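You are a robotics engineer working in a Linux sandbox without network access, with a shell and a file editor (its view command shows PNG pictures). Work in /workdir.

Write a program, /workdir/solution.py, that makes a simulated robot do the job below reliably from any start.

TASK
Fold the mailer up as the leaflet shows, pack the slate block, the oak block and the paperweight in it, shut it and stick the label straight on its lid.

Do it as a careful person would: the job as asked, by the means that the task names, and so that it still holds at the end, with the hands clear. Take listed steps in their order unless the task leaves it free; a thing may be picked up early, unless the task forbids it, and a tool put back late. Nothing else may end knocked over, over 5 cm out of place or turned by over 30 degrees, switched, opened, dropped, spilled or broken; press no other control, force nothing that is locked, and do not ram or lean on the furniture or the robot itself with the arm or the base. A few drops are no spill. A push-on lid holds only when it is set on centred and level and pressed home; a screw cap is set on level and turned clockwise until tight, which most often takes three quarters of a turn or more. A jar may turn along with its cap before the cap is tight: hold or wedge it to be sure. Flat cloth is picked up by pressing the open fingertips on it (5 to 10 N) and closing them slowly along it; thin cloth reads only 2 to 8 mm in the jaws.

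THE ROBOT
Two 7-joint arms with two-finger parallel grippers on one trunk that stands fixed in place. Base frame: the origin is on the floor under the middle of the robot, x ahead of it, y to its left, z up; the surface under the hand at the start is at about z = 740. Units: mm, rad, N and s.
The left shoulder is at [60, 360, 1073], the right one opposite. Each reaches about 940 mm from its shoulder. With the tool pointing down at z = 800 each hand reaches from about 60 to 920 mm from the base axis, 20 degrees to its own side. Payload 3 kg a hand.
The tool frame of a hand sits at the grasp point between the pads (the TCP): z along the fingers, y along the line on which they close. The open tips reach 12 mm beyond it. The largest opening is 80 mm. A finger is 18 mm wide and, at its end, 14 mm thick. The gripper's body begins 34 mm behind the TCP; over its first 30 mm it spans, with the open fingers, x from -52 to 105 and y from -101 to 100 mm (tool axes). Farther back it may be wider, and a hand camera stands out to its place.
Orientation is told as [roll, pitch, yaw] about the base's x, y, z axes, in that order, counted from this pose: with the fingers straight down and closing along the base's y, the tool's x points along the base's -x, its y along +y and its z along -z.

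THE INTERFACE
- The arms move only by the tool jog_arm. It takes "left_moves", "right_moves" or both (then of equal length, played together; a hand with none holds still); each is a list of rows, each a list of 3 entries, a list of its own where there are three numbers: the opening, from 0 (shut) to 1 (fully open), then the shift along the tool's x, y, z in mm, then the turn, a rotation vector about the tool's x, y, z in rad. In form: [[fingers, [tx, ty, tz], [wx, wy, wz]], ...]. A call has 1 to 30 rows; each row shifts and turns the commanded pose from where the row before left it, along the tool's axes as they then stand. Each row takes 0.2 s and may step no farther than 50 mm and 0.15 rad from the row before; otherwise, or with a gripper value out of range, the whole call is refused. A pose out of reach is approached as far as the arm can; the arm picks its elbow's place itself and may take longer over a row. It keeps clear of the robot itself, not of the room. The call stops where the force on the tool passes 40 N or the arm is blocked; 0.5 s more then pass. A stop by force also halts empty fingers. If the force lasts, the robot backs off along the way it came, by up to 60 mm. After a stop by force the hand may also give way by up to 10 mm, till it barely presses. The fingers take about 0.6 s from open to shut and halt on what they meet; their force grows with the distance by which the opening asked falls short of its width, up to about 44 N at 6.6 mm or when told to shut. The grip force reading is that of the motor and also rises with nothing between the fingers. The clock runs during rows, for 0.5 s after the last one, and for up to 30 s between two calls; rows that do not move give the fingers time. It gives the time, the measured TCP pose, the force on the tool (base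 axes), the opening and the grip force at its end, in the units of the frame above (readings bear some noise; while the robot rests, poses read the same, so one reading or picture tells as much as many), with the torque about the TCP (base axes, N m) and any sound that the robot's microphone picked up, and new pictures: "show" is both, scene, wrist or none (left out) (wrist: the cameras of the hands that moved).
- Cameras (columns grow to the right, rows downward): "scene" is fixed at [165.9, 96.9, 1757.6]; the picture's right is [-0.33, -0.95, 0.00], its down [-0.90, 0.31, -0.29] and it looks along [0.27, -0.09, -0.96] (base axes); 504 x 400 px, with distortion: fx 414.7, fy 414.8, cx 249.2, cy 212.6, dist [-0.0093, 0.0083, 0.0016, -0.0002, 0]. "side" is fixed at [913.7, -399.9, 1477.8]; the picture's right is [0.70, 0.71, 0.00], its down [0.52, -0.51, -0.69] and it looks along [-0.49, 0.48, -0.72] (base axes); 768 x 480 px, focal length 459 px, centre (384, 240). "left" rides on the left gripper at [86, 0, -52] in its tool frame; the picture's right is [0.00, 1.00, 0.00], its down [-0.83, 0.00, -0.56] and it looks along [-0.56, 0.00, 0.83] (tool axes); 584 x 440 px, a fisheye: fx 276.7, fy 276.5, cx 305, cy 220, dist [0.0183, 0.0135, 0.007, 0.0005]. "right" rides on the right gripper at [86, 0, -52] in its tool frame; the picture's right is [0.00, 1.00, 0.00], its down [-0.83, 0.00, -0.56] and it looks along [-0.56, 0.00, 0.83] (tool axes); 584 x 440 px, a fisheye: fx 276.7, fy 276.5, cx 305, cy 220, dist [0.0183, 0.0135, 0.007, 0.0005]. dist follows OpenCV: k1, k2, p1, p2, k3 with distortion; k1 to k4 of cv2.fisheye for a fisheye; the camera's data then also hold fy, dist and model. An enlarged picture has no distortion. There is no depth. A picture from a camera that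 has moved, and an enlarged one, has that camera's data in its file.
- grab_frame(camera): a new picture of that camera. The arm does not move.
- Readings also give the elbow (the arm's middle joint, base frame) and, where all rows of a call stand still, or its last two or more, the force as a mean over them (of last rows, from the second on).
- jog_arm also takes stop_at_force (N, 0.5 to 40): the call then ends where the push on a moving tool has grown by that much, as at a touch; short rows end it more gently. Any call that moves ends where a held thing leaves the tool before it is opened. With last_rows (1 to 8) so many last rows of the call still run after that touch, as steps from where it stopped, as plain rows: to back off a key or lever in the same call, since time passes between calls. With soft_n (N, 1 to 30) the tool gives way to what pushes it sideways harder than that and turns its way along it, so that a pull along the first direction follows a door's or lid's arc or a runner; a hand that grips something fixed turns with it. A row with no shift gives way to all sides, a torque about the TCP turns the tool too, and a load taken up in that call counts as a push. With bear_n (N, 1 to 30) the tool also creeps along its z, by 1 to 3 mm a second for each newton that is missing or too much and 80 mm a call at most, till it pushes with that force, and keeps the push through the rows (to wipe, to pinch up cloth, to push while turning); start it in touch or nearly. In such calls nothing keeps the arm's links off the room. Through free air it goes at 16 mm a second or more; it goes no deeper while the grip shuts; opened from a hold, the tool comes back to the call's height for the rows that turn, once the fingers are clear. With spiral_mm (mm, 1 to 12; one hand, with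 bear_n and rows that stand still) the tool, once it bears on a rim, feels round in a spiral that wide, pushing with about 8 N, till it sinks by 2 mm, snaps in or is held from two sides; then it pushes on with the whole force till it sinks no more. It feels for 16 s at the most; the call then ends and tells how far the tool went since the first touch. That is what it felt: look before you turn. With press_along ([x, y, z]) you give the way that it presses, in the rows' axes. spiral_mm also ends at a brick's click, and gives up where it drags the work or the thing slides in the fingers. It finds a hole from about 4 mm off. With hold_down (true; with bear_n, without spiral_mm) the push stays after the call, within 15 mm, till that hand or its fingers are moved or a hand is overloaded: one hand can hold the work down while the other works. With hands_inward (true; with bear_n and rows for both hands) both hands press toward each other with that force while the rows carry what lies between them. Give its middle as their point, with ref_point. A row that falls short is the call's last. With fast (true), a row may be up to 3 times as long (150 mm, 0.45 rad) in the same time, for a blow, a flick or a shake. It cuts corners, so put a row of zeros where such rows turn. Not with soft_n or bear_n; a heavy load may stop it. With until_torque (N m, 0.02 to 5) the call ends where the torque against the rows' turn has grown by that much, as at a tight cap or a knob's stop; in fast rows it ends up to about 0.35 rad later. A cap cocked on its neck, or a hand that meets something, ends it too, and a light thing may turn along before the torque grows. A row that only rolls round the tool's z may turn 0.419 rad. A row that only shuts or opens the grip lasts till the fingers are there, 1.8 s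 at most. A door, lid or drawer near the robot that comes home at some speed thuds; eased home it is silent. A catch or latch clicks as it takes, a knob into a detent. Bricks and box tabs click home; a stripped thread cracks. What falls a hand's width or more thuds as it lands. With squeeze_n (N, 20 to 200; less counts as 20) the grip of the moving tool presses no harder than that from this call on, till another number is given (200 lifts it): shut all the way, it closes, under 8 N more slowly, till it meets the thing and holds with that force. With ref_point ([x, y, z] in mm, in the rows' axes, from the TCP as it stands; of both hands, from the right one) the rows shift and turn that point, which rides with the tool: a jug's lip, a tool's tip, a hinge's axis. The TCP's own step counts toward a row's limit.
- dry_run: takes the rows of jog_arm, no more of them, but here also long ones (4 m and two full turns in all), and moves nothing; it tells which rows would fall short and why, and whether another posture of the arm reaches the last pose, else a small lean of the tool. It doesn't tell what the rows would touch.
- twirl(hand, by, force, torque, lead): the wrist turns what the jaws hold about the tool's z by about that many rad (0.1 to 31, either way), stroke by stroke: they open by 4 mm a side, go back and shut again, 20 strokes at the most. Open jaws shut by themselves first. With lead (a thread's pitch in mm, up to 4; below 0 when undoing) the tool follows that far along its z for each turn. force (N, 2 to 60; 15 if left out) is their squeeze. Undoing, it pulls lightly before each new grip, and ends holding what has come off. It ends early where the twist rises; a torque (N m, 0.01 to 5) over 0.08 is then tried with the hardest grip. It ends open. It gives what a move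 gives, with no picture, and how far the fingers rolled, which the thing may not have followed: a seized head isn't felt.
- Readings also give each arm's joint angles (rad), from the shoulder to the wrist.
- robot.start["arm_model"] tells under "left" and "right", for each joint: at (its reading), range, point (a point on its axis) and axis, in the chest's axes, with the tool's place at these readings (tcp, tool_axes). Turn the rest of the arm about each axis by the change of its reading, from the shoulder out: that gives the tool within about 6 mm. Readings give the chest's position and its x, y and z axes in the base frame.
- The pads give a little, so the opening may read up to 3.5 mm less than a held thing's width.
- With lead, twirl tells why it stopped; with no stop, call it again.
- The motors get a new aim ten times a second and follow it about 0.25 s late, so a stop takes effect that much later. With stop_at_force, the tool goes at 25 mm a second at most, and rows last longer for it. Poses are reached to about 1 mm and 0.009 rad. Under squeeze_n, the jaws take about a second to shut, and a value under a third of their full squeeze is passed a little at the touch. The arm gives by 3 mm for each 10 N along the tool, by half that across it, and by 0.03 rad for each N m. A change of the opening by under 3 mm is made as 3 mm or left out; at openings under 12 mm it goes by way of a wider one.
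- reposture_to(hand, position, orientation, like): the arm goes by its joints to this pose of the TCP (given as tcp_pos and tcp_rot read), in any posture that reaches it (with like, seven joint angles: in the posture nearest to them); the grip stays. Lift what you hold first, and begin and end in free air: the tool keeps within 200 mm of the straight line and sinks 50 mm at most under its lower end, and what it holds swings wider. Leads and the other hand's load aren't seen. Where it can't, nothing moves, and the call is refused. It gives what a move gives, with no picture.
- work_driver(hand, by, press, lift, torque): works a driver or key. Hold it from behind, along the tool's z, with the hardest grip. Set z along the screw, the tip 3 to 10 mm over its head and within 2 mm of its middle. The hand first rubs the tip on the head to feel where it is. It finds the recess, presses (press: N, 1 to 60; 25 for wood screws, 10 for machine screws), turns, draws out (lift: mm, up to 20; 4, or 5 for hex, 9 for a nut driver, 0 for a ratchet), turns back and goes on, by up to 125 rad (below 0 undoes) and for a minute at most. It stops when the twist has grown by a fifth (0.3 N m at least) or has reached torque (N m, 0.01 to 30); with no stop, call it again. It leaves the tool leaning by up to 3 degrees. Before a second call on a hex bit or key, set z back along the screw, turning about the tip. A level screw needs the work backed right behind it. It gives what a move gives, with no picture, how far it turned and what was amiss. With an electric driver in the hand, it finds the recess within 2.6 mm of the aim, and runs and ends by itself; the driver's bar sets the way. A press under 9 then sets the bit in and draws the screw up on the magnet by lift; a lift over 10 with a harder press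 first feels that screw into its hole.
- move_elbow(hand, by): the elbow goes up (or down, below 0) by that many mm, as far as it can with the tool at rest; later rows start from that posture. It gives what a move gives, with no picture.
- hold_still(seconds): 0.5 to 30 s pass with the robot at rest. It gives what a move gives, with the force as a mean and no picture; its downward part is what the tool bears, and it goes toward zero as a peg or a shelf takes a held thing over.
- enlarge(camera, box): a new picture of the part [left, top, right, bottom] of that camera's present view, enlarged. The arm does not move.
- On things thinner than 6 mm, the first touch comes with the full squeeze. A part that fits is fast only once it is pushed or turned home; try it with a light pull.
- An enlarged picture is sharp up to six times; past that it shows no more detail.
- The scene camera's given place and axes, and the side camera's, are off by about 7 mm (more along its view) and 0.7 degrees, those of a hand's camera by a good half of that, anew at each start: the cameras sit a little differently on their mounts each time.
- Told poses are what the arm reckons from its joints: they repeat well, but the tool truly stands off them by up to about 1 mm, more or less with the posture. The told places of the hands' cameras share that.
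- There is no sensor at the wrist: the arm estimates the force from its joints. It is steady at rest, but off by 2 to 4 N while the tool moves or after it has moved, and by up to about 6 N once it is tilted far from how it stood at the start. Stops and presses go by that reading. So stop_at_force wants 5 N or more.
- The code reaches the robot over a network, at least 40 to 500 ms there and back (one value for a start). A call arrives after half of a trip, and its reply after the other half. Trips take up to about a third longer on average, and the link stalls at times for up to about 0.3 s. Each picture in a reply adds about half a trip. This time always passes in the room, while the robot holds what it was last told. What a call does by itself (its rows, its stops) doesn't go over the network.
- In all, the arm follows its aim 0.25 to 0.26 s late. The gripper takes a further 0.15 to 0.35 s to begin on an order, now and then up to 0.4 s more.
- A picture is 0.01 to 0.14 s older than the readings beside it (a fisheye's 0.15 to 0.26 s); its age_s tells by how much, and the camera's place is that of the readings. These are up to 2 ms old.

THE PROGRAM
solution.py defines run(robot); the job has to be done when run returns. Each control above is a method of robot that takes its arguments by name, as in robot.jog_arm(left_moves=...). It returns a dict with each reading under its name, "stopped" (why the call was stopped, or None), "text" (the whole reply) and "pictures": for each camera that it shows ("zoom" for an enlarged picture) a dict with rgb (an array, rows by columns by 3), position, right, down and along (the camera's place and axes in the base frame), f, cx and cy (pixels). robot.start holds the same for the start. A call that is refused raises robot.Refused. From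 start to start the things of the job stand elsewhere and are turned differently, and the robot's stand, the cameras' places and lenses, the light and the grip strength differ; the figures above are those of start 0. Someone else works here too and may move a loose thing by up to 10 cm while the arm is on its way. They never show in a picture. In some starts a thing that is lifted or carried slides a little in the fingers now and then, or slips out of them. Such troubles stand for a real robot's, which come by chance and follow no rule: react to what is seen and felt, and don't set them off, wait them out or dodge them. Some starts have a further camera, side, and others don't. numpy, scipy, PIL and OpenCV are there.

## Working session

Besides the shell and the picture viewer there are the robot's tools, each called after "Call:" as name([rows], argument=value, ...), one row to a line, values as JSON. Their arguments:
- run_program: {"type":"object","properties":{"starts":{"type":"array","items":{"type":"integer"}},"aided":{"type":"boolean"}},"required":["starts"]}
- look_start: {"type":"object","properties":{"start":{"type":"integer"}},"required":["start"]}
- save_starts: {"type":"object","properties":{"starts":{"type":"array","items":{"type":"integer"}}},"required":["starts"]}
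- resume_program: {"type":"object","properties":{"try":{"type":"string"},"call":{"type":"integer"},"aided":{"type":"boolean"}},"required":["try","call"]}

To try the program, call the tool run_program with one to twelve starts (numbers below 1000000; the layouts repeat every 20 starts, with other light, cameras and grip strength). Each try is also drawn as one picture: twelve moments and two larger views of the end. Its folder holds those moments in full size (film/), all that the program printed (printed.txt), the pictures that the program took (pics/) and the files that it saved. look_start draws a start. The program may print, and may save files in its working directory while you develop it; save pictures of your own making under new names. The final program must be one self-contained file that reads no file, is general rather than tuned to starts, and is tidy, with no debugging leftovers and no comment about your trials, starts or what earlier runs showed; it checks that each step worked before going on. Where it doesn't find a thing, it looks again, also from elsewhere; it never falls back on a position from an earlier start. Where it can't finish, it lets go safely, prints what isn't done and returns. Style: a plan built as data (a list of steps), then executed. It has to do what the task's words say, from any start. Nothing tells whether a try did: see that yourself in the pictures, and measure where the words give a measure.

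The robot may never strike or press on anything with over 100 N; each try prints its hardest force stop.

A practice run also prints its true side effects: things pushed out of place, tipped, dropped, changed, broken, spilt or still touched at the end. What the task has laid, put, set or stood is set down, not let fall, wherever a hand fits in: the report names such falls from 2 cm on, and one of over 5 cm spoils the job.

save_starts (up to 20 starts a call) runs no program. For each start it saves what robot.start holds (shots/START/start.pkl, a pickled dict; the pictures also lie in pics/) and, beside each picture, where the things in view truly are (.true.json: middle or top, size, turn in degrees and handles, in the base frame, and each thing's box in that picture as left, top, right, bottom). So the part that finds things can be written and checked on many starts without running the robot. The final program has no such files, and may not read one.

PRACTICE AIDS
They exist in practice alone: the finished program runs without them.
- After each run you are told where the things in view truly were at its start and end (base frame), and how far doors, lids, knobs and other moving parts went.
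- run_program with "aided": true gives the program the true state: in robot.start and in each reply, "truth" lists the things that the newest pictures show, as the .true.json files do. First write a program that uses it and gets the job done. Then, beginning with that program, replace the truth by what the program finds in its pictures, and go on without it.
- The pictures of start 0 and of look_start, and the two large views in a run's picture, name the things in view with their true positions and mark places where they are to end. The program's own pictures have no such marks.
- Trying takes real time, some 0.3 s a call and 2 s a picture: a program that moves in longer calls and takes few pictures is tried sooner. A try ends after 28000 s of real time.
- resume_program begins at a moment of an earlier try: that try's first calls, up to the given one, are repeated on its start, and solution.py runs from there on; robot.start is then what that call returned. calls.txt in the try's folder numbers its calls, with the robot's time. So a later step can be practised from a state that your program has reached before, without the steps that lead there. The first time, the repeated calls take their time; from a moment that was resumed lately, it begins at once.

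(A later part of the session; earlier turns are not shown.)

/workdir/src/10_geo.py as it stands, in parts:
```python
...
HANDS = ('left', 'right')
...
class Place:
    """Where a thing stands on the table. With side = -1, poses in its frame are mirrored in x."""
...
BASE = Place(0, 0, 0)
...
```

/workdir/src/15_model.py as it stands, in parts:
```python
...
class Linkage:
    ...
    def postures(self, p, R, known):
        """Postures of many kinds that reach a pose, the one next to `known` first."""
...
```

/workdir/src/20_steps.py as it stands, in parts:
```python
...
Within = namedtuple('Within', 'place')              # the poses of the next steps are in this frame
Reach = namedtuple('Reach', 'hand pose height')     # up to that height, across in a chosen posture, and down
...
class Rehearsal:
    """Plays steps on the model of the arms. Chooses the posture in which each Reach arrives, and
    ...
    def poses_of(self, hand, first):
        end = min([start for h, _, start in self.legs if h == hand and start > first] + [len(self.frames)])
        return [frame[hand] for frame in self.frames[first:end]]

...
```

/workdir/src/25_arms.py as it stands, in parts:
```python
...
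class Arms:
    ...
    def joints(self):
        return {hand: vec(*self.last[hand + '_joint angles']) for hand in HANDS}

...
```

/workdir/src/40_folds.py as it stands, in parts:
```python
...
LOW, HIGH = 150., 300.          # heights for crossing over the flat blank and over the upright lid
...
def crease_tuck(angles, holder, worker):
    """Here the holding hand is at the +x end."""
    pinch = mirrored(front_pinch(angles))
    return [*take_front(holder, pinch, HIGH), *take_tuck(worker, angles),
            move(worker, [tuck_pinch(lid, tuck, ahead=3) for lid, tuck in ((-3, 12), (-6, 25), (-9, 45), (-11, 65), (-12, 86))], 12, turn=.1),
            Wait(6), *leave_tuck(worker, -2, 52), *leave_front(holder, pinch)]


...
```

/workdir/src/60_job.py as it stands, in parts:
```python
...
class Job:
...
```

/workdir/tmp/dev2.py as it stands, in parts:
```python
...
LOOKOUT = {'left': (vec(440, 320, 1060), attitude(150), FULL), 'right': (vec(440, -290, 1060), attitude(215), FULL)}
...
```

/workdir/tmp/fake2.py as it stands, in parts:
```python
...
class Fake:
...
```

```bash
cd /workdir && cat src/40_folds.py tmp/dev2.py tmp/e39.py exp.sh
```

```text
# ================================================================ plans for folding
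# Each is written for the working hand at the mailer's +x end; the other end is its mirror image.

LOW, HIGH = 150., 300.          # heights for crossing over the flat blank and over the upright lid


def grip(hand, pose, least=.8, most=6.):
    """Shuts the jaws and makes sure that something of the right thickness is in them."""
    def check(job):
        if not least <= job.arms.width(hand) <= most:
            raise Setback(f'the {hand} jaws shut to {job.arms.width(hand):.0f} mm')
    return [move(hand, opened(pose, 0), 10, squeeze_n=200), Call(check)]


def bear_down(hand, pose, force):
    return [Touch(hand, pose), Press(hand, force)]


def let_up(hand, pose):
    return move(hand, shifted(pose, z=14), 4)


# ---------------------------------------------------------------- the front wall

def floor_hold(x, turn):
    return tip_at(vec(x, 28, BOARD), -Z, attitude(turn - 90, 33, turn + 90), FULL)


def loosen_front(angles, holder, worker, turn, force=12.):
    """Lifts the front wall's edge off the table by the friction of a pad's corner, till the crease gives."""
    R = attitude(-65)
    corner = R @ vec(np.sign(R[1, 0]) * 8.6, finger_towards(R, -Y) * FULL / 2, 12)

    def edge(wall, overlap, z=.4):
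        return on_panel('front', {'front': wall}, 78, FRONT_EDGE + overlap) - corner + z * Z, R, FULL

    def bear_on_edge(job):
        before = job.push(worker)
        job.move({worker: [edge(0, 6)]}, 1.5)
        job.offset[worker] += np.clip((force - (job.push(worker) - before) @ Y) / 1.3, -1, 10) * Y

    hold = floor_hold(30, turn)
    return [Reach(holder, shifted(hold, z=7), LOW), Reach(worker, edge(0, -10, 7), LOW),
            Touch(worker, edge(0, -10, 0)), move(worker, edge(0, -10, 3), 10), *bear_down(holder, hold, 24),
            move(worker, [edge(0, -8), edge(0, -3)], 3), Call(bear_on_edge), move(worker, edge(0, 6), 1.5),
            move(worker, [edge(wall, 6) for wall in (8, 12, 20, 24, 28, 32, 36, 40)], 3),
            move(worker, [edge(30, 4), edge(20, 2), edge(14, -3), edge(14, -20), edge(14, -20, 30)], 4),
            let_up(holder, hold)]


def raise_front(angles, holder, worker, turn, skew):
    """Gets a fingertip under the loosened wall and folds it far enough over that it springs back upright."""
    def behind(wall, overlap=None):
        R = attitude(skew * np.interp(wall, [90, 141], [25, 12]) - 90, 8, -90)
        frame = panel_frame('front', {'front': wall})[0]
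        edge = on_panel('front', {'front': wall}, 80 if skew > 0 else np.interp(wall, [40, 100], [35, 72]), FRONT_EDGE)
        overlap = np.interp(wall, [30, 70, 90], [6, 4, 1.5]) if overlap is None else overlap
        depth, push, finger = np.interp(wall, [8, 14, 40, 80], [5, 8, 8, 12]), frame[:, 2], finger_towards(R, -X)
        if R[:, 2] @ push >= 0:
            return tip_at(edge + depth * frame[:, 1] + overlap * push, push, R, FULL, finger)
        across = unit(np.cross(R[:, 2], np.cross(-frame[:, 1], push)))
        return tip_at(edge + depth * R[:, 2] + overlap * across, across, R, FULL, finger)

    hold = floor_hold(-40, turn)
    return [Reach(holder, shifted(hold, z=7), LOW), Reach(worker, shifted(behind(8, -10), z=6), LOW),
            *bear_down(holder, hold, 20), move(worker, [behind(8, -10), behind(8)], 3),
            move(worker, [behind(wall) for wall in (14, 22, 30)], 4), move(worker, [behind(wall) for wall in (40, 50, 60)], 6),
            move(worker, [behind(wall) for wall in range(70, 131, 10)], 10), move(worker, behind(141), 4), Wait(8),
            move(worker, [behind(wall) for wall in range(125, 64, -15)]
                 + [shifted(behind(65), y=-10), shifted(behind(65), y=-10, z=60)], 14),
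            let_up(holder, hold)]


def front_pinch(angles, x=-52, lean=25, depth=18):
    """The jaws astride the front wall, clear of the work at the +x end."""
    return (on_panel('front', angles, x, FRONT_EDGE + depth, BOARD / 2),
            rot(X, 90 - angles['front']) @ attitude(180, lean, 180), 50)


def take_front(hand, pinch, height):
    before = shifted(pinch, y=-15)
    return [Reach(hand, backed(before, 50), height), move(hand, [before, pinch], 15), *grip(hand, pinch)]


def leave_front(hand, pinch):
    before = shifted(pinch, y=-15)
    return [move(hand, pinch, 10), move(hand, [before, backed(before, 55)], 20)]


def tilted(pinch, angle, lift):
    """The pinch that tips the whole mailer up about the foot of its front wall."""
    foot, turn = vec(0, -51.5, BOARD / 2), rot(X, angle)
    return foot + turn @ (pinch[0] - foot) + lift * Z, turn @ pinch[1], 0


def slide(angles, hand, start, goal):
    """Draws the mailer over the table by its front wall."""
    pinch = front_pinch(angles)
    held = shifted(opened(pinch, 0), z=2)
    way = [start.local_pose(start.towards(goal, share).pose(held)) for share in np.linspace(0, 1, 9)]
    return [*take_front(hand, pinch, HIGH if angles.get('back', 0) > 20 else LOW), move(hand, way, 15, turn=.07),
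            Within(goal), move(hand, opened(pinch, 0), 4), *leave_front(hand, pinch)]


# ---------------------------------------------------------------- the back wall

def raise_back(angles, holder, worker):
    """Tips the blank up to get a finger under the tuck, then swings the back wall over by that long lever."""
    def lever(wall, bend=1., out=0):
        R = attitude(-90, np.interp(wall, [15, 60, 120], [56, 50, 40]), 0)
        chain, finger = {'back': wall, 'lid': 10 * bend, 'tuck': 2 * bend}, finger_towards(R, X)
        edge = on_panel('tuck', chain, 77.5 + out - np.interp(wall, [60, 110], [0, 6]), np.interp(wall, [30, 70, 120], [245, 258, 250]))
        corners = list(product((-8.7, 8.7), (0, finger * 14), (0, 22)))
        return edge - support(R, corners, panel_normal('tuck', chain)) - R @ vec(0, finger * FULL / 2, -10), R, FULL

    pinch = front_pinch(angles, -30, 0, 20)
    on_floor = tip_at(vec(-45, 0, BOARD), -Z, attitude(-90, 14, 90), 50)
    on_flap = tip_at(vec(-175, 0, BOARD), -Z, attitude(180, 20, 180), 66)
    return [*take_front(holder, pinch, LOW), move(holder, [tilted(pinch, 5, 30), tilted(pinch, 42, 40)], 15, turn=.1),
            Reach(worker, lever(13, 0, 55), 170), move(worker, lever(13, 0), 15),
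            move(holder, [tilted(pinch, 25, 25), tilted(pinch, 0, 0)], 15, turn=.1), *leave_front(holder, pinch),
            Reach(holder, shifted(on_floor, z=25), 130), move(holder, shifted(on_floor, z=7), 6), *bear_down(holder, on_floor, 16),
            move(worker, [lever(wall) for wall in (10, 16, 25, 35, 45, 55, 66)], 18),
            move(worker, [lever(50, .6), lever(38, .3), lever(28, .1)], 25), let_up(holder, on_floor),
            Reach(holder, shifted(on_flap, z=7), 130), *bear_down(holder, on_flap, 18),
            move(worker, [lever(wall, min(1, (wall - 20) / 40)) for wall in range(40, 131, 10)], 18),
            move(worker, lever(139), 8), Wait(8),
            move(worker, [lever(wall, (wall - 75) / 60) for wall in range(130, 70, -10)] + [lever(70, 0), lever(70, 0, 70)], 25),
            let_up(holder, on_flap)]


# ---------------------------------------------------------------- the side walls

def fold_ears(angles, holder, worker):
    """Hooks each ear part of the way in, then folds both over so that they spring back square."""
    def between(x, y, opening, turn=0):
        R = attitude(180 + turn, 54, turn)
        return vec(x, y, 18) - 12 * R[:, 2], R, opening

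    def hook(end, ear, radius, opening=0, turn=0):
        R, cos, sin = between(0, 0, 0, turn)[1], np.cos(np.radians(ear)), np.sin(np.radians(ear))
        point = vec(90 + radius * cos + 1.5 * sin, end * (52 - radius * sin + 1.5 * cos), 18)
        return tip_at(point, vec(-sin, -end * cos, 0), R, opening, finger_towards(R, end * Y) if opening else 0)

    def back(ear, radius):
        return hook(1, ear, radius, np.interp(ear, [0, 30, 50, 70], [66, 52, 36, 30]), np.interp(ear, [30, 90], [0, 22]))

    def front(ear, radius):
        return hook(-1, ear, radius)

    pinch = front_pinch(angles)
    return [*take_front(holder, pinch, HIGH), Reach(worker, shifted(between(163, 27, 72), z=10), HIGH),
            move(worker, between(118, 27, 72), 15),
            move(worker, [back(*at) for at in ((0, 26), (30, 28), (50, 32), (70, 35), (92, 34))], 8),
            move(worker, [back(65, 37), back(40, 38), shifted(back(35, 38), x=40)], 15),
            move(worker, [shifted(front(0, 26), 45, -20), shifted(front(0, 26), y=-20)], 25),
            move(worker, [front(*at) for at in ((0, 26), (30, 28), (50, 30), (70, 32), (90, 30))], 8),
            move(worker, [front(65, 32), front(38, 34), shifted(front(35, 34), x=35)], 15),
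            move(worker, between(150, 2, 70), 20),
            *[move(worker, between(x, 0, opening), 8)
              for x, opening in ((118, 70), (112, 50), (100, 30), (85, 20), (72, 20), (72, 40), (69, 56))],
            Wait(8), move(worker, between(72, 0, 20), 10), move(worker, [between(135, 0, 20), shifted(between(175, 0, 20), z=60)], 15),
            *leave_front(holder, pinch)]


def side_angles(outer, rolled):
    rim = min(.55 * rolled, 90)
    return {('outer', 1): outer, ('rim', 1): rim, ('inner', 1): rolled - rim}


def raise_side(angles, holder, worker):
    """Lifts the mailer to get a pad under the side flap's end, and creases the outer wall upward."""
    def under(outer, bend=1., out=0):
        R, flap = attitude(-90, np.interp(outer, [30, 80], [40, 22]), 0), side_angles(outer, 14 * bend)
        edge = on_panel(('inner', 1), flap, FLAP_EDGE, -20) + out * X
        return (edge - support(R, [(0, 0, 0), (0, 0, 18)], panel_normal(('inner', 1), flap))
                - R @ vec(0, finger_towards(R, X) * FULL / 2, -6), R, FULL)

    pinch = front_pinch(angles)
    return [*take_front(holder, pinch, HIGH), move(holder, tilted(pinch, 20, 40), 25),
            Reach(worker, under(10, 0, 40), HIGH), move(worker, under(10, 0), 15), move(holder, opened(pinch, 0), 10, turn=.07),
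            move(worker, [under(12, .5)] + [under(outer) for outer in (18, 30, 45, 60, 80)], 12),
            move(worker, [under(60, .6), under(40, 0), under(30, 0), under(30, 0, 35), shifted(under(30, 0, 35), z=50)], 20),
            *leave_front(holder, pinch)]


def roll_side(angles, holder, worker):
    """Rolls the inner wall over the ears and presses its tab home. Until one side is locked the back wall
    leans outward, so the holding hand then keeps it upright by the tuck."""
    def rolling(outer, rolled):
        R, flap = attitude(-90, np.interp(rolled, [0, 90, 135], [20, 12, 0]), 0), side_angles(outer, rolled)
        push, finger = panel_normal(('inner', 1), flap), finger_towards(R, -X)
        if rolled < 20:
            return (on_panel(('inner', 1), flap, FLAP_EDGE, -22) - support(R, [(0, 0, 0), (0, -finger * 5.5, 22)], push)
                    - R @ vec(0, finger * 45.5, -10), R, 52)
        return tip_at(on_panel(('inner', 1), flap, 167.1 + np.interp(rolled, [20, 90, 135], [43, 47, 56]), -22), push, R, 52, finger)

    def astride(opening, z=41):
        return vec(min(95.5 - opening / 2, 90), -22, z), attitude(-90), opening

    def by_tuck(wall, opening=0, forward=0):
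        return on_panel('tuck', {'back': wall}, -45, TUCK_EDGE - 20, BOARD / 2), rot(X, wall - 90 + forward) @ attitude(180), opening

    if angles['back'] < 85:
        pinch, upright = by_tuck(angles['back'], 70, min(14, 90 - angles['back'])), shifted(by_tuck(93), z=-1)
        hold = [Reach(holder, backed(pinch, 40), HIGH), move(holder, pinch, 15), *grip(holder, pinch),
                move(holder, [by_tuck(wall) for wall in np.linspace(angles['back'], 85, 3)[1:]] + [upright], 10)]
        let_go = [move(holder, opened(upright, 40), 10), move(holder, backed(opened(upright, 40), 50), 20)]
    else:
        hold, let_go = take_front(holder, front_pinch(angles), HIGH), leave_front(holder, front_pinch(angles))
    return [*hold, Reach(worker, shifted(rolling(38, 0), x=20), HIGH),
            move(worker, [rolling(*at) for at in ((38, 0), (50, 6), (70, 12), (90, 15), (90, 30), (90, 50))], 10),
            move(worker, [rolling(90, rolled) for rolled in (70, 90, 110, 128)], 8),
            move(worker, [astride(opening) for opening in (52, 52, 42, 42, 32, 32, 22, 22)], 5),
            move(worker, [astride(0, 39)] * 4, 5, squeeze_n=200), move(worker, astride(0, 29), 2),
            move(worker, opened(astride(0, 29), 24), 2), move(worker, opened(astride(0, 26), 24), 1),
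            move(worker, opened(astride(0, 106), 24), 15), *let_go]


# ---------------------------------------------------------------- the lid
# Nothing latches the lid: the spring of its wings and its tuck holds it, so these are creased no further than need be.

def lid_angles(lid, tuck=0, wing=0):
    return {'back': 90, 'lid': lid, 'tuck': tuck, ('wing', 1): wing}


def tuck_pinch(lid, tuck, opening=0, ahead=0):
    return (on_panel('tuck', lid_angles(lid, tuck), -52, TUCK_EDGE - 22, BOARD / 2),
            rot(X, lid + tuck + ahead) @ attitude(180, 18, 180), opening)


def take_tuck(hand, angles):
    pinch = tuck_pinch(angles.get('lid', 0), angles.get('tuck', 0), 44, -min(10, angles.get('tuck', 0)))
    return [Reach(hand, backed(pinch, 45), HIGH), move(hand, pinch, 15), *grip(hand, pinch)]


def leave_tuck(hand, lid, tuck):
    pinch = tuck_pinch(lid, tuck, 44, -10)
    return [move(hand, opened(pinch, 0), 12, turn=.1), move(hand, pinch, 10), move(hand, backed(pinch, 50), 20)]


def crease_tuck(angles, holder, worker):
    """Here the holding hand is at the +x end."""
    pinch = mirrored(front_pinch(angles))
    return [*take_front(holder, pinch, HIGH), *take_tuck(worker, angles),
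            move(worker, [tuck_pinch(lid, tuck, ahead=3) for lid, tuck in ((-3, 12), (-6, 25), (-9, 45), (-11, 65), (-12, 86))], 12, turn=.1),
            Wait(6), *leave_tuck(worker, -2, 52), *leave_front(holder, pinch)]


def crease_lid(angles, worker):
    return [*take_tuck(worker, angles),
            move(worker, [tuck_pinch(lid, tuck) for lid, tuck in ((20, 28), (35, 22), (50, 20), (62, 20))], 12, turn=.1),
            Wait(8), move(worker, tuck_pinch(48, 30), 12, turn=.1), *leave_tuck(worker, 36, 42)]


def on_wing(wing, lid):
    R, bent = rot(X, .7 * lid) @ attitude(-90, 32, 0), lid_angles(lid, wing=wing)
    return tip_at(on_panel(('wing', 1), bent, 127, 177), panel_normal(('wing', 1), bent), R, FULL, finger_towards(R, -X))


def crease_wing(angles, holder, worker):
    lid = 14
    return [*take_tuck(holder, angles), move(holder, tuck_pinch(lid, 22), 12, turn=.1),
            Reach(worker, shifted(on_wing(-15, lid), 30, 0, 60), HIGH), move(worker, on_wing(-15, lid), 20),
            move(worker, [on_wing(wing, lid) for wing in (0, 20, 40, 60, 80, 92)], 8),
            move(worker, [on_wing(60, lid), on_wing(35, lid), shifted(on_wing(35, lid), 30, 0, 80)], 12),
            *leave_tuck(holder, 28, 42)]


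def put_wings_in(angles, holder, worker):
    """Both hands press the wings square and draw the lid down till the side walls have them."""
    def both(poses, speed):
        return Move({worker: poses, holder: [mirrored(pose) for pose in poses]}, speed, {'turn': .06})

    start = shifted(on_wing(25, angles['lid']), 20, 0, 50)
    return [Reach(worker, start, HIGH), Reach(holder, mirrored(start), HIGH), both([on_wing(25, angles['lid'])], 15),
            both([on_wing(*at) for at in ((55, 24), (75, 20), (95, 20), (95, 30), (95, 40), (70, 40))], 6),
            both([shifted(on_wing(70, 40), 25), shifted(on_wing(70, 40), 70, 0, 90)], 15)]


def shut_lid(angles, worker):
    """Rolls the tuck down with one finger and shuts the lid with the other."""
    def on_tuck(lid, tuck, radius, back=0, opening=None):
        R, bent = rot(X, -back) @ attitude(0), lid_angles(lid, tuck)
        point = on_panel('tuck', bent, 0, LID_EDGE + radius)
        if opening is None:
            hinge, corner = on_panel('lid', bent, 0, 118.3), on_panel('lid', bent, 0, LID_EDGE)
            opening = np.interp(point[2], [hinge[2], corner[2]], [hinge[1], corner[1]]) - point[1]
        return point - R @ vec(0, finger_towards(R, -Y) * opening / 2, 12), R, opening

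    def on_lid(lid, spare):
        point = on_panel('lid', lid_angles(lid), 0, LID_EDGE - 48)
        opening = point[1] - on_panel('lid', lid_angles(lid), 0, LID_EDGE, BOARD / 2)[1] + BOARD / 2 + spare
        return point + vec(0, -opening / 2, 12), attitude(0), opening

    start = on_tuck(angles['lid'], min(angles['tuck'] - 8, 60), 48, 15, 78)
    rolling = ((40, 55, 48, 10, 78), (43, 70, 48, 5, 78), (46, 85, 46, 0, 74), (48, 100, 42, 0, 68), (49, 113, 38), (55, 113, 34), (62, 112, 28))
    closing = ((66, 8), (72, 12), (80, 14), (86, 16), (90, 16))
    return [Reach(worker, shifted(start, z=30), HIGH), move(worker, start, 10),
            *[move(worker, [on_tuck(*at)] * 2, 5) for at in rolling], *[move(worker, [on_lid(*at)] * 2, 4) for at in closing],
            move(worker, shifted(on_lid(90, 16), z=-6), 2), Wait(10), move(worker, shifted(on_lid(90, 16), z=6), 3),
            move(worker, shifted(on_lid(90, 16), z=60), 15)]


np.set_printoptions(precision=1, suppress=True, linewidth=200)
import time
EDGE = [250,350,350,350,250,350,350,450,350,200,250,200,350,300,250,250,300,300,400,250]
def things(r):
    t = r.get('truth') or []
    if isinstance(t, dict): t = t['things']
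    return {x['name']: x for x in t}
SHORT = {'left':'l','right':'r','front':'F','back':'B','wall':'','ear':'e','outer':'O','inner':'I','top':'T','lid':'L','wing':'w','tuck':'K','flap':'','mailer':''}
KEY = {'F': 'front', 'B': 'back', 'L': 'lid', 'K': 'tuck'}
for c, s in (('r', 1), ('l', -1)):
    KEY.update({c + 'Fe': ('front ear', s), c + 'Be': ('back ear', s), c + 'O': ('outer', s), c + 'T': ('rim', s), c + 'I': ('inner', s), c + 'Lw': ('wing', s)})
def short(r): return {''.join(SHORT.get(w, w) for w in n.split()): x['now'] for n, x in things(r).items() if 'now' in x and n.startswith('mailer')}
QUIET = set()
def status(job):
    r = job.arms.last; m = things(r).get('mailer', {})
    return (f"t={r['t']:.0f} [{' '.join(f'{k}={v:.0f}' for k, v in sorted(short(r).items()) if abs(v) > 1.5 and k not in QUIET)}] m{np.round(m.get('centre', [0])).astype(int)},{m.get('yaw')},{m.get('tilt')} "
            + ' '.join(f"{h[0]}{np.round(job.push(h)).astype(int)}" for h in HANDS))
_call = Arms.call
CALLS = [0]
def call(self, name, **kw):
    _call(self, name, **kw); CALLS[0] += 1
    notes = [l for l in self.last['text'].split('\n') if not l.startswith(('t:', 'left_', 'right_', 'chest', 'stopped in', 'left joints', 'right joints', 'truth', 'picture', 'stops so far')) and l.strip()]
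    if notes: print('   NOTE', self.last['t'], ' / '.join(notes)[:220])
Arms.call = call
VERBOSE = [False]
def execute(self, steps, postures):
    self.frame = BASE
    for index, step in enumerate(steps):
        self.posture = postures.get(index)
        getattr(self, type(step).__name__.lower())(*step)
        if VERBOSE[0] and isinstance(step, (Move, Wait, Press)): print('  ', index, type(step).__name__[0], status(self))
Job.execute = execute
def mirrored_angles(angles, side): return {(k[0], k[1] * side) if isinstance(k, tuple) else k: v for k, v in angles.items()}
def room(edge, bench):
    return [(BASE, (-500, bench + 890, -800), (2000, 2000, 2000)), (BASE, (edge - 20, -2000, -800), (2000, bench, 125)),
            (BASE, (edge + 380, -2000, 0), (2000, bench - 20, 240)), (BASE, (edge + 500, -150, 0), (2000, 400, 130)), (BASE, (edge + 560, -150, 0), (2000, 400, 280))]
LOOKOUT = {'left': (vec(440, 320, 1060), attitude(150), FULL), 'right': (vec(440, -290, 1060), attitude(215), FULL)}
def do(job, name, build, boxes, sides=(1,), **variant):
    """aided: builds, rehearses and runs one plan"""
    m = things(job.arms.last)['mailer']; job.angles.update({KEY[k]: v for k, v in short(job.arms.last).items()})
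    place = Place(*m['centre'][:2], m['yaw'], sides[0]); t = time.time()
    steps = [Within(place), *build(mirrored_angles(job.angles, place.side), **variant), Within(BASE)]
    steps += [Reach(h, LOOKOUT[h], HIGH) for h in HANDS if h in variant.values()]
    cloud = cKDTree(place.seen_from(1).points(mailer_points(job.angles)))
    margin, postures = Rehearsal(steps, job.arms.aim).choose(job.linkages, job.arms.joints(), boxes, cloud)
    print(name, f'margin {margin:.0f} in {time.time() - t:.1f}s; call {CALLS[0]}')
    job.execute(steps, postures); print(' =', status(job))
def run(robot):
    job = Job(robot) if 'arm_model' in robot.start else None
    if job is None:
        import pickle; robot.start['arm_model'] = pickle.loads(MODEL); job = Job(robot)
    job.angles = {}
    try: main(job)
    except Setback as e: print('SETBACK', e, status(job), job.arms.joints())
MODEL = b'\x80\x04\x95\xad\x06\x00\x00\x00\x00\x00\x00}\x94(\x8c\x04left\x94}\x94(\x8c\x02at\x94]\x94(G?\xd0\x12\xd7s\x18\xfcPG\xbf\xc8\xd2\n\xfa/\x05\xa7G?\xb9\xb11e\xd3\x99pG@\x03\xf98\x9bR\x00~G?\x9a\xa2]\x8dy\xd0\xa6G?\xea\xd1\xcc\x10\x0ej\xfdG?\xd5D\x91)\x88\x8f\x86e\x8c\x05range\x94]\x94(]\x94(G\xc0\x06\xe6\x12\x83\x90B\xd9G@\x06\xe6\x12\x83\x90B\xd9e]\x94(G\xbf\xfb\xa5e\x7f\xb6\x99\x85G?\xfb\xa5e\x7f\xb6\x99\x85e]\x94(G\xc0\x06\xe6\x12\x83\x90B\xd9G@\x06\xe6\x12\x83\x90B\xd9e]\x94(G?\xba\xce\xee\x0f<\xb3\xe5G@\x08K\x82\x7f\xa1\xa0\xcfe]\x94(G\xc0\x06\xe6\x12\x83\x90B\xd9G@\x06\xe6\x12\x83\x90B\xd9e]\x94(G\xbf\xe2nC\xaay\xbb\xaeG@\x08\xfe=\x1c\xc1\x00\xe7e]\x94(G\xc0\r.\x92O"}\x03G@\x00\x9d\x92\xb7\xfe\x08\xafee\x8c\x05point\x94]\x94(]\x94(G@N\x00\x00\x00\x00\x00\x00G@v\x80\x00\x00\x00\x00\x00G\x00\x00\x00\x00\x00\x00\x00\x00e]\x94(G@N\x00\x00\x00\x00\x00\x00G@v\x80\x00\x00\x00\x00\x00G\x00\x00\x00\x00\x00\x00\x00\x00e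]\x94(G?\xf0\x00\x00\x00\x00\x00\x00G@wq\x99\x99\x99\x99\x9aG@sa\x99\x99\x99\x99\x9ae]\x94(G@S@\x00\x00\x00\x00\x00G@u\xb1\x99\x99\x99\x99\x9aG@t^fffffe]\x94(G@x\xe4\xcc\xcc\xcc\xcc\xcdG@m@\x00\x00\x00\x00\x00G@`I\x99\x99\x99\x99\x9ae]\x94(G@x\xe4\xcc\xcc\xcc\xcc\xcdG@m@\x00\x00\x00\x00\x00G@`I\x99\x99\x99\x99\x9ae]\x94(G@~\x16fffffG@i\xa9\x99\x99\x99\x99\x9aG@7L\xcc\xcc\xcc\xcc\xcdee\x8c\x04axis\x94]\x94(]\x94(G\x00\x00\x00\x00\x00\x00\x00\x00G\x00\x00\x00\x00\x00\x00\x00\x00G\xbf\xf0\x00\x00\x00\x00\x00\x00e]\x94(G?\xcf\xd2\x1f\xf2\xe4\x8e\x8aG?\xee\xfe\xc5m\\\xfa\xadG\x00\x00\x00\x00\x00\x00\x00\x00e]\x94(G?\xc7\xe5\xc9\x1d\x14\xe3\xbdG\xbf\xa8\x86YJ\xf4\xf0\xd8G\xbf\xeff\xcfA\xf2\x12\xd7e]\x94(G?\xd5\xeb\x85\x1e\xb8Q\xecG?\xee\x0e\xbe\xdf\xa4?\xe6G?\x93\xc3a\x13@N\xa5e]\x94(G\xbf\xe6|\x84\xb5\xdc\xc6?G?\xcf\n=p\xa3\xd7\nG?\xe5g\xa0\xf9\tk\xbae]\x94(G?\xd4\xe0u\xf6\xfd!\xffG?\xee?\xe5\xc9\x1d\x14\xe4G\x00\x00\x00\x00\x00\x00\x00\x00e]\x94(G\x00\x00\x00\x00\x00\x00\x00\x00G\x00\x00\x00\x00\x00\x00\x00\x00G?\xf0\x00\x00\x00\x00\x00\x00ee\x8c\x06slides\x94]\x94(\x89\x89\x89\x89\x89\x89\x89e\x8c\x03tcp\x94]\x94(G@~\x16fffffG@i\xa9\x99\x99\x99\x99\x9aG\xc0S,\xcc\xcc\xcc\xcc\xcde\x8c\ttool_axes\x94]\x94(]\x94(G\xbf\xf0\x00\x00\x00\x00\x00\x00G\xbf\x1a6\xe2\xeb\x1cC-G\x00\x00\x00\x00\x00\x00\x00\x00e]\x94(G\xbf\x1a6\xe2\xeb\x1cC-G?\xf0\x00\x00\x00\x00\x00\x00G\x00\x00\x00\x00\x00\x00\x00\x00e]\x94(G\x00\x00\x00\x00\x00\x00\x00\x00G\x00\x00\x00\x00\x00\x00\x00\x00G\xbf\xf0\x00\x00\x00\x00\x00\x00eeu\x8c\x05right\x94}\x94(h\x03]\x94(G?\xd3D\xbb\x1a\xf3\xa1MG\xbf\xa2:)\xc7y\xa6\xb5G?\xb3\x92:)\xc7y\xa7G@\x00\xee\xb7\x02`,\x91G?a\x1f\x0c4\xc1\xa8\xacG?\xf1\x06\xad-\xcb\x14fG?\xd8\x1a\xde\xa8\x97c^eh\x05]\x94(]\x94(G\xc0\x06\xe6\x12\x83\x90B\xd9G@\x06\xe6\x12\x83\x90B\xd9e]\x94(G\xbf\xfb\xa5e\x7f\xb6\x99\x85G?\xfb\xa5e\x7f\xb6\x99\x85e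]\x94(G\xc0\x06\xe6\x12\x83\x90B\xd9G@\x06\xe6\x12\x83\x90B\xd9e]\x94(G?\xba\xce\xee\x0f<\xb3\xe5G@\x08K\x82\x7f\xa1\xa0\xcfe]\x94(G\xc0\x06\xe6\x12\x83\x90B\xd9G@\x06\xe6\x12\x83\x90B\xd9e]\x94(G\xbf\xe2nC\xaay\xbb\xaeG@\x08\xfe=\x1c\xc1\x00\xe7e]\x94(G\xc0\r.\x92O"}\x03G@\x00\x9d\x92\xb7\xfe\x08\xafeeh\x0e]\x94(]\x94(G@N\x00\x00\x00\x00\x00\x00G\xc0v\x80\x00\x00\x00\x00\x00G\x00\x00\x00\x00\x00\x00\x00\x00e]\x94(G@N\x00\x00\x00\x00\x00\x00G\xc0v\x80\x00\x00\x00\x00\x00G\x00\x00\x00\x00\x00\x00\x00\x00e]\x94(G@H\xa6fffffG\xc0v\xb4\xcc\xcc\xcc\xcc\xcdG@s\xbc\xcc\xcc\xcc\xcc\xcde]\x94(G@_y\x99\x99\x99\x99\x9aG\xc0t\xcefffffG@s\xeb33333e]\x94(G@}\xb0\x00\x00\x00\x00\x00G\xc0h\\\xcc\xcc\xcc\xcc\xcdG@ic33333e]\x94(G@}\xb0\x00\x00\x00\x00\x00G\xc0h\\\xcc\xcc\xcc\xcc\xcdG@ic33333e]\x94(G@\x81d\x00\x00\x00\x00\x00G\xc0dY\x99\x99\x99\x99\x9aG@W\xf333333eeh\x17]\x94(]\x94(G\x00\x00\x00\x00\x00\x00\x00\x00G\x00\x00\x00\x00\x00\x00\x00\x00G?\xf0\x00\x00\x00\x00\x00\x00e]\x94(G\xbf\xd2\xf9\xdb"\xd0\xe5`G?\xee\x8f\\(\xf5\xc2\x8fG\x00\x00\x00\x00\x00\x00\x00\x00e]\x94(G\xbf\xa1[W>\xab6zG\xbf\x85\x81\x06$\xdd/\x1bG?\xef\xfb\x15\xb5s\xea\xb3e]\x94(G\xbf\xd7\x93\xdd\x97\xf6+kG?\xed\xbfH\x7f\xcb\x92:G\xbff\x1eOv_\xd8\xaee]\x94(G?\xe9\xf9rGE8\xefG?\xd4\x7f\xcb\x92:)\xc7G\xbf\xdfA\xf2\x12\xd7s\x19e]\x94(G\xbf\xd7\x85\x1e\xb8Q\xeb\x85G?\xed\xc2\x8f\\(\xf5\xc3G\xbfJ6\xe2\xeb\x1cC-e]\x94(G\xbfie+\xd3\xc3a\x13G\xbfa4\x04\xeaJ\x8c\x15G\xbf\xf0\x00\x00\x00\x00\x00\x00eeh ]\x94(\x89\x89\x89\x89\x89\x89\x89eh"]\x94(G@\x81a\x99\x99\x99\x99\x9aG\xc0d`\x00\x00\x00\x00\x00G\xc0\x10\xcc\xcc\xcc\xcc\xcc\xcdeh$]\x94(]\x94(G\xbf\xf0\x00\x00\x00\x00\x00\x00G?:6\xe2\xeb\x1cC-G?ie+\xd3\xc3a\x13e]\x94(G?3\xa9*0U2aG?\xf0\x00\x00\x00\x00\x00\x00G\xbfa4\x04\xeaJ\x8c\x15e]\x94(G\xbfie+\xd3\xc3a\x13G\xbfa4\x04\xeaJ\x8c\x15G\xbf\xf0\x00\x00\x00\x00\x00\x00eeuu.'
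def main(job):
    VERBOSE[0] = True; B = room(350, -350); QUIET.update('lI lO lT rI rO rT lFe rFe lBe rBe F'.split())
    job.angles = {'front': 89.5, 'back': 89.5, **{(n, s): 90 for n in ('front ear', 'back ear', 'outer', 'rim', 'inner') for s in (1, -1)}}
    do(job, 'tuck', crease_tuck, B, (-1,), holder='left', worker='right')
    do(job, 'lid', crease_lid, B, (-1,), worker='right')
    do(job, 'wing L', crease_wing, B, (-1,), holder='right', worker='left')
    do(job, 'wing R', crease_wing, B, (1,), holder='left', worker='right')
    do(job, 'wings', put_wings_in, B, (1,), holder='left', worker='right')
    do(job, 'shut', shut_lid, B, (1,), worker='right')
#!/bin/bash
cat /workdir/src/[1-6]*.py /workdir/tmp/dev2.py "$@" > /workdir/solution.py
```

```bash
cd /workdir && cat tmp/fake2.py tmp/pack.py tmp/lid2.py tmp/e36.py tmp/layouts.py vis0.py
```

```text
"""kinematic stand-in for quick checks of planning"""
import sys, pickle, numpy as np
exec(open('/workdir/solution.py').read())
class Fake:
    class Refused(Exception): pass
    def __init__(s, n, mailer):
        s.start = pickle.load(open(f'/workdir/shots/{n}/start.pkl', 'rb')); s.r = dict(s.start); s.K = {h: Linkage(s.start, h) for h in HANDS}
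        s.r['truth'] = s.start['truth'] = [{'name': 'mailer', 'centre': [*mailer[:2], 741], 'yaw': mailer[2], 'tilt': 0}]; s.r['text'] = ''; s.r['stopped'] = None
    def put(s, h, q, p, R):
        s.r[h + '_joint angles'] = q; s.r[h + '_tcp_pos'] = p; s.r[h + '_tcp_rot'] = Rotation.from_matrix(R @ DOWN).as_euler('xyz')
    def jog_arm(s, **kw):
        s.r['stopped'] = 'as much as was asked' if 'stop_at_force' in kw else None
        for h in HANDS:
            p, R = vec(*s.r[h + '_tcp_pos']), Rotation.from_euler('xyz', s.r[h + '_tcp_rot']).as_matrix() @ DOWN; q = vec(*s.r[h + '_joint angles'])
            for o, d, w in kw.get(h + '_moves', []):
                assert np.linalg.norm(d) <= 50 and np.linalg.norm(w) <= .15
                p = p + R @ d; R = R @ Rotation.from_rotvec(w).as_matrix(); q = s.K[h].follow(q[None], p, R)[0][0]; s.r[h + '_gripper_width'] = max(o * 80, 2); s.r['t'] += .2 / sum(k.endswith('moves') for k in kw)
            s.put(h, q, p, R)
        s.r['t'] += .7; return dict(s.r)
    def reposture_to(s, hand, position, orientation, like):
        s.r['stopped'] = None; s.r['t'] += 3
        s.put(hand, vec(*like), vec(*position), Rotation.from_euler('xyz', orientation).as_matrix() @ DOWN); return dict(s.r)
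    def hold_still(s, seconds): s.r['t'] += seconds; return dict(s.r)
if __name__ == '__main__':
    _m = main
    def main(job):
        class V(list):
            def __setitem__(s, i, v): pass
        globals()['VERBOSE'] = V([False]); _m(job)
    run(Fake(int(sys.argv[1]), list(map(float, sys.argv[2:5]))))
BLOCKS = {'oak block': (56, 44, 16), 'paperweight': (52, 40, 18), 'slate block': (70, 34, 16)}
def pick(j, h, name):
    t = things(j.arms.last).get(name) or j.seen[name]; size = BLOCKS[name]
    b = (t['yaw'] - 70) % 180 + 70
    w = j.M((vec(*t['centre'][:2], TABLE + size[2] + 4), attitude(b), size[1] + 24))
    if j.aim(h)[0][2] < 200: j.go({h: [(vec(280, -10, 120), None, None), (vec(280, w[0][1], 120), None, None)]})
    j.travel(h, sh(w, 0, 0, 25), 120 if j.aim(h)[0][2] < 200 else 290); j.go({h: w}, 10); j.go({h: (None, None, 0)}, squeeze_n=200)
    j.go({h: sh(j.aim(h), 0, 0, 100)}, 20); j.log(f'picked {j.arms.width(h)}')
def put(j, h, name, xs):
    size = BLOCKS[name]; R = attitude(-90); y = -6
    j.locate(); j.go({h: [(vec(280, j.aim(h)[0][1], 120), R, None), (vec(280, -10, 120), R, None)]}); j.travel(h, (vec(xs[0], y, 60), R, 0), 120)
    j.go({h: (vec(xs[0], y, 44), R, 0)}, 8)
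    j.go({h: (vec(xs[0], y, 30), R, 0)}, 2.5, stop_at_force=5); z = j.at(h)[2]; j.log(f'touch {z:.1f}')
    j.go({h: [(vec(x, y, z + 2), R, 0) for x in xs]}, 4); j.log('moved')
    j.go({h: (None, None, size[1] + 5)}); j.go({h: sh(j.aim(h), 0, 0, 75)}, 15); j.log('put')
    for n, t in things(j.arms.last).items():
        if n in BLOCKS: print('   ', n, j.Rm.T @ (vec(*t['centre']) - j.c), t['yaw'], t['tilt'])
def pack(j, h='right'):
    for name, xs in (('oak block', [-26]), ('paperweight', [24, -11, -8]), ('slate block', [34])):
        pick(j, h, name); put(j, h, name, xs)
def chain(lam=0, k=0, **more): return {'back': 90, 'lid': lam, 'tuck': k, **more}
def outward(s, lean, forward=0): return rot(X, forward) @ attitude(90 - 90 * s, lean, 90 - 90 * s)
def tuck_pinch(s, lam, k, opening=0, lag=0):
    return on_panel('tuck', chain(lam, k), s * 52, 258, 1.5), outward(s, 18, lam + k + lag), opening
def wing_push(s, w, lam=0, r=45):
    R = rot(X, .7 * lam) @ attitude(-90, 32, 90 - 90 * s); A = {**chain(lam), ('wing', s): w}
    return tip_at(on_panel(('wing', s), A, s * (82 + r), 177), panel_frame(('wing', s), A)[0][:, 2], R, FULL, finger_towards(R, -s * X))
def crease_wing(j, B, s, lam=10, top=92):
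    j.travel(B, sh(wing_push(s, -15, lam), s * 30, 0, 60), 260); j.go({B: wing_push(s, -15, lam)}, 20)
    j.go({B: [wing_push(s, w, lam) for w in (0, 20, 40)]}, 8); j.log('wing 40')
    j.go({B: [wing_push(s, w, lam) for w in (60, 80, top)]}, 8); j.log('wing held')
def tuck_roll(s, lam, k, r, back=0, opening=None):
    """The front finger's pad edge on the tuck; the other finger on the lid, unless an opening is given."""
    A = chain(lam, k); front = on_panel('tuck', A, 0, 218 + r); R = outward(s, 0, -back)
    if opening is None:
        a, b = on_panel('lid', A, 0, 118.3), on_panel('lid', A, 0, 218)
        opening = (a + (b - a) * (front[2] - a[2]) / (b[2] - a[2]))[1] - front[1]
    return front - R @ vec(0, finger_towards(R, -Y) * opening / 2, 12), R, opening
def corner(s, lam, extra=0):
    """Upright jaws astride the lid's front corner: the tuck hangs straight down."""
    A = chain(lam); back = on_panel('lid', A, 0, 218 - 48); top = on_panel('lid', A, 0, 218, 1.5)
    front = top[1] - 1.5 - extra
    return vec(0, (back[1] + front) / 2, back[2] + 12), outward(s, 0), back[1] - front
def crease_lid(j, P, s):
    w = tuck_pinch(s, 0, 0, 40); j.travel(P, back_off(w, 40)); j.go({P: w}, 15); j.go({P: (None, None, 0)}, squeeze_n=200); j.log('tuck pinched')
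    for l, k in ((2, 12), (3, 25), (3, 45), (3, 65), (3, 80)):
        j.go({P: tuck_pinch(s, l, k, lag=3)}, 12, turn=.1); j.log(f'tuck {k}')
    j.arms.wait(6); j.q()
    for l, k in ((8, 45), (20, 28), (35, 20), (50, 20), (62, 20)):
        j.go({P: tuck_pinch(s, l, k)}, 12, turn=.1); j.log(f'lid {l}')
    j.arms.wait(8); j.q()
    j.go({P: [tuck_pinch(s, l, 22) for l in (50, 35, 22, 14)]}, 12, turn=.1); j.log('back')
def wings(j, P, B, s):
    lam, k = 14, 22
    crease_wing(j, B, s, lam)
    j.go({B: [wing_push(s, 60, lam), wing_push(s, 35, lam), sh(wing_push(s, 35, lam), s * 30, 0, 80)]}, 12); j.log('wing free')
    w = tuck_pinch(s, lam, k, 30); j.travel(B, back_off(w, 60), 260); j.go({B: w}, 12); j.go({B: (None, None, 0)}, squeeze_n=200); j.log('both'); j.q()
    j.go({P: (None, None, 30)}); j.go({P: back_off(j.aim(P), 60)}, 15); j.log('handed')
    P, B, s = B, P, -s
    crease_wing(j, B, s, lam)
    j.go({B: [wing_push(s, 60, lam), wing_push(s, 35, 20)]}, 12)
    j.go({P: tuck_pinch(-s, 26, 40)}, 8); j.go({P: (None, None, 40)}); j.go({P: back_off(j.aim(P), 60)}, 12); j.log('let go'); j.q()
    j.travel(P, sh(wing_push(-s, 30, 26), -s * 20, 0, 50), 260); j.locate()
    both = lambda w, l: {'right': wing_push(1, w, l), 'left': wing_push(-1, w, l)}
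    for w, l in ((30, 26), (55, 24), (75, 20), (95, 20), (95, 30), (95, 40), (70, 40)):
        j.go(both(w, l), 6, turn=.06); j.log(f'both {w} {l}')
    j.go({h: sh(j.aim(h), 25 * k, 0, 0) for h, k in (('left', -1), ('right', 1))}, 8)
    j.go({h: sh(j.aim(h), 60 * k, 0, 130) for h, k in (('left', -1), ('right', 1))}, 20); j.log('wings in'); j.q(); j.locate()
def shut(j, P, s):
    w = tuck_roll(s, 36, 35, 48, 15, 78); j.travel(P, sh(w, 0, 0, 40), 260); j.go({P: w}, 10); j.log('astride')
    for a in ((40, 55, 48, 10, 78), (43, 70, 48, 5, 78), (46, 85, 46, 0, 74), (48, 100, 42, 0, 68), (49, 113, 38), (55, 113, 34), (62, 112, 28)):
        j.go({P: [tuck_roll(s, *a)] * 2}, 5); j.log(f'roll {a} {tuck_roll(s, *a)[2]:.0f}')
    for l, e in ((66, 8), (72, 12), (80, 14), (86, 16), (90, 16)):
        j.go({P: [corner(s, l, e)] * 2}, 4); j.log(f'corner {l} {corner(s, l, e)[2]:.0f} {j.at(P)}')
    for d in range(3):
        j.go({P: sh(j.aim(P), 0, 0, -2)}, 2); j.log(f'press {j.at(P)}')
    j.arms.wait(10); j.log('held')
    for d in (8, 60):
        j.arms.go({P: j.W(sh(j.aim(P), 0, 0, d))}, 3); j.log('up')
    j.arms.wait(5); j.log('clear')
def corner(s, lam, x=0, extra=0):
    """Upright jaws astride the lid's front corner: the tuck hangs straight down."""
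    A = chain(lam); back = on_panel('lid', A, x, 218 - 45); top = on_panel('lid', A, x, 218, 1.5)
    front = top[1] - 1.5 - extra
    return vec(x, (back[1] + front) / 2, back[2] + 12), outward(s, 0), back[1] - front
def main(j):
    j.safe = 300; j.locate(); P, s = 'right', 1
    for h in HANDS: j.arms.aim[h] = (*j.arms.aim[h][:2], FULL)
    w = corner(s, 34, extra=40); j.travel(P, (w[0] + 60 * Z, w[1], FULL), 220); j.go({P: (w[0] + 5 * Y, None, FULL)}, 10); j.log('astride')
    for l, e in ((38, 22), (44, 10), (50, 3), (56, 0), (62, 0), (68, 0), (74, 3), (80, 8), (86, 14), (90, 16)):
        j.go({P: [corner(s, l, extra=e)] * 2}, 4); j.log(f'corner {l} {corner(s, l, extra=e)[2]:.0f} {j.at(P)}')
    for d in range(4):
        j.go({P: sh(j.aim(P), 0, 0, -2)}, 2); j.log(f'press {j.at(P)}')
    j.arms.wait(10); j.log('held')
    for d in (6, 4, 4, 4, 60):
        j.arms.go({P: j.W(sh(j.aim(P), 0, 0, d))}, 3); j.log('up')
    j.arms.wait(5); j.log('clear'); j.robot.grab_frame(camera='side')
LAY = [(357.0, 135.0, -65.0), (612.0, 166.0, 177.0), (471.0, 0.0, -68.0), (644.0, 215.0, -35.0), (358.0, 77.0, -74.0), (543.0, 164.0, -99.0), (562.0, 141.0, -55.0), (611.0, 207.0, -100.0), (555.0, 78.0, -90.0), (356.0, 194.0, -97.0), (387.0, 94.0, -128.0), (350.0, 243.0, -115.0), (484.0, 141.0, -129.0), (459.0, 174.0, 150.0), (364.0, 50.0, -78.0), (375.0, 118.0, -120.0), (525.0, 28.0, -2.0), (535.0, 118.0, -71.0), (523.0, 149.0, -88.0), (381.0, 53.0, -71.0)]
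EDGE = [250,350,350,350,250,350,350,450,350,200,250,200,350,300,250,250,300,300,400,250]
import numpy as np, cv2, pickle, json, glob
def project(c, P):
    """base-frame points -> pixels of picture c, and whether they lie ahead of it"""
    Q = (np.asarray(P, float) - np.asarray(c['position'], float)) @ np.array([c['right'], c['down'], c['along']], float).T
    z = np.maximum(Q[..., 2], 1e-6); x = Q[..., 0] / z; y = Q[..., 1] / z
    d = c.get('dist'); ok = Q[..., 2] > 1
    if d is not None and len(d):
        r2 = x * x + y * y
        if 'fish' in str(c.get('model')):
            r = np.sqrt(r2) + 1e-12; t = np.arctan(r)
            k = t * (1 + d[0] * t**2 + d[1] * t**4 + d[2] * t**6 + d[3] * t**8) / r
            x, y = x * k, y * k; ok &= t < 1.2
        else:
            k = 1 + d[0] * r2 + d[1] * r2**2 + d[4] * r2**3; ok &= r2 < 1.5
            x, y = x * k + 2 * d[2] * x * y + d[3] * (r2 + 2 * x * x), y * k + d[2] * (r2 + 2 * y * y) + 2 * d[3] * x * y
    return np.stack([c['f'] * x + c['cx'], c.get('fy', c['f']) * y + c['cy']], -1), ok
def top(c, z=740, xr=(150, 1000), yr=(-500, 650), res=2.):
    xs = np.arange(xr[1], xr[0], -res); ys = np.arange(yr[1], yr[0], -res)
    P = np.stack(np.broadcast_arrays(xs[:, None], ys[None, :], np.float64(z)), -1)
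    uv, ok = project(c, P); uv[~ok] = -10
    return cv2.remap(c['rgb'], uv[..., 0].astype(np.float32), uv[..., 1].astype(np.float32), cv2.INTER_LINEAR)
def load(s): return pickle.load(open(f'/workdir/shots/{s}/start.pkl', 'rb'))
def loadpic(p):
    c = json.load(open(p[:-4] + '.json')); c['rgb'] = cv2.imread(p)[..., ::-1].copy(); return c
def truth(s):
    T = {}
    for f in glob.glob(f'/workdir/shots/{s}/pics/*.true.json'):
        for t in json.load(open(f))['things']: T[t['name']] = t
    return T
```

View /workdir/start0/pics/000_scene.png

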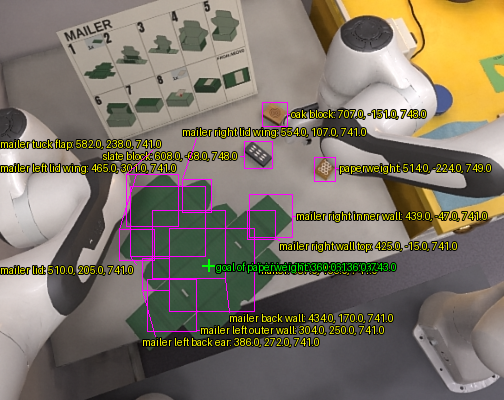

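```bash
cd /workdir && ls runs/058_start8 runs/055_start8 runs/058_start8/film; tail -5 runs/058_start8/printed.txt; tail -3 runs/058_start8/calls.txt | cut -c1-300
```

```text
runs/055_start8:
calls.txt
film
film.png
pics
printed.txt
qlog.pkl
solution.py

runs/058_start8:
calls.txt
film
film.png
printed.txt
qlog.pkl
solution.py

runs/058_start8/film:
00_361s.png
01_361s.png
02_382s.png
03_382s.png
04_402s.png
05_402s.png
06_424s.png
07_424s.png
08_448s.png
09_448s.png
10_448s.png
11_448s.png
    slate block [34. -7. 11.] 0.0 0
    oak block [-53.  -6.  11.] 0.0 0
    paperweight [-9. -6. 12.] 0.0 0
   q l[0.0, -0.3, 0.1, 2.6, 0.0, 0.9, 0.1] r[0.4, 0.2, 0.2, 2.3, -0.1, 0.6, 0.8]
rest right 1.7000000000000455 [0.127, -0.283, 0.061, 2.55, 0.019, 0.871, 0.171] [480.2, -280.4, 1010.2]
213 444.6 s jog_arm
214 445.9 s jog_arm
215 447.6 s reposture_to
```

```bash
cd /workdir && ./exp.sh tmp/e39.py && cat > tmp/d10.py <<'EOF'
import sys
sys.argv = ['x']
exec(open('/workdir/tmp/fake2.py').read().replace("__name__ == '__main__'", "False"))
f = Fake(8, [478, 18, -90]); job = Job(f)
job.angles = {'front': 89.5, 'back': 89.5}
place = Place(478, 18, -90, -1)
steps = [Within(place), *crease_tuck(job.angles, 'left', 'right'), Within(BASE)] + [Reach(h, LOOKOUT[h], HIGH) for h in HANDS]
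r = Rehearsal(steps, job.arms.aim)
for hand, index, first in r.legs:
    p = r.poses_of(hand, first)[0]
    print(hand, index, p[0], np.linalg.det(p[1]), p[1][:, 0], p[1][:, 2], len(job.linkages[hand].postures(*p[:2], job.arms.joints()[hand])))
EOF
python3 tmp/d10.py; ls pics runs/00[2-4]*/pics 2>/dev/null | head -30
```

```text
left None [481.5 205.4 996.3] 1.0 [-1.  0.  0.] [ 0.  0. -1.] 20
right None [ 556.4 -163.1 1068.8] 1.0000000000000004 [-1.  0.  0.] [-0. -0. -1.] 21
left 1 [ 410.7   91.1 1040. ] 1.0 [ 0.   0.9 -0.4] [ 0.  -0.4 -0.9] 17
right 5 [ 529.5  -47.9 1040. ] 0.9999999999999999 [ 0.  -1.  -0.3] [-0.   0.3 -1. ] 21
left 17 [ 440.  320. 1800.] 1.0 [-0.9  0.5  0. ] [ 0.  0. -1.] 0
right 18 [ 440. -290. 1800.] 1.0 [-0.8 -0.6  0. ] [ 0.  0. -1.] 0
pics:

runs/002_start6/pics:
000_left.json
000_left.png
000_right.json
000_right.png
000_scene.json
000_scene.png
000_side.json
000_side.png
001_zoom.json
001_zoom.png
002_zoom.json
002_zoom.png
003_zoom.json
003_zoom.png
004_zoom.json
004_zoom.png
005_zoom.json
005_zoom.png
006_zoom.json
006_zoom.png

runs/003_start18/pics:
000_left.json
000_left.png
000_right.json
000_right.png
000_scene.json
```

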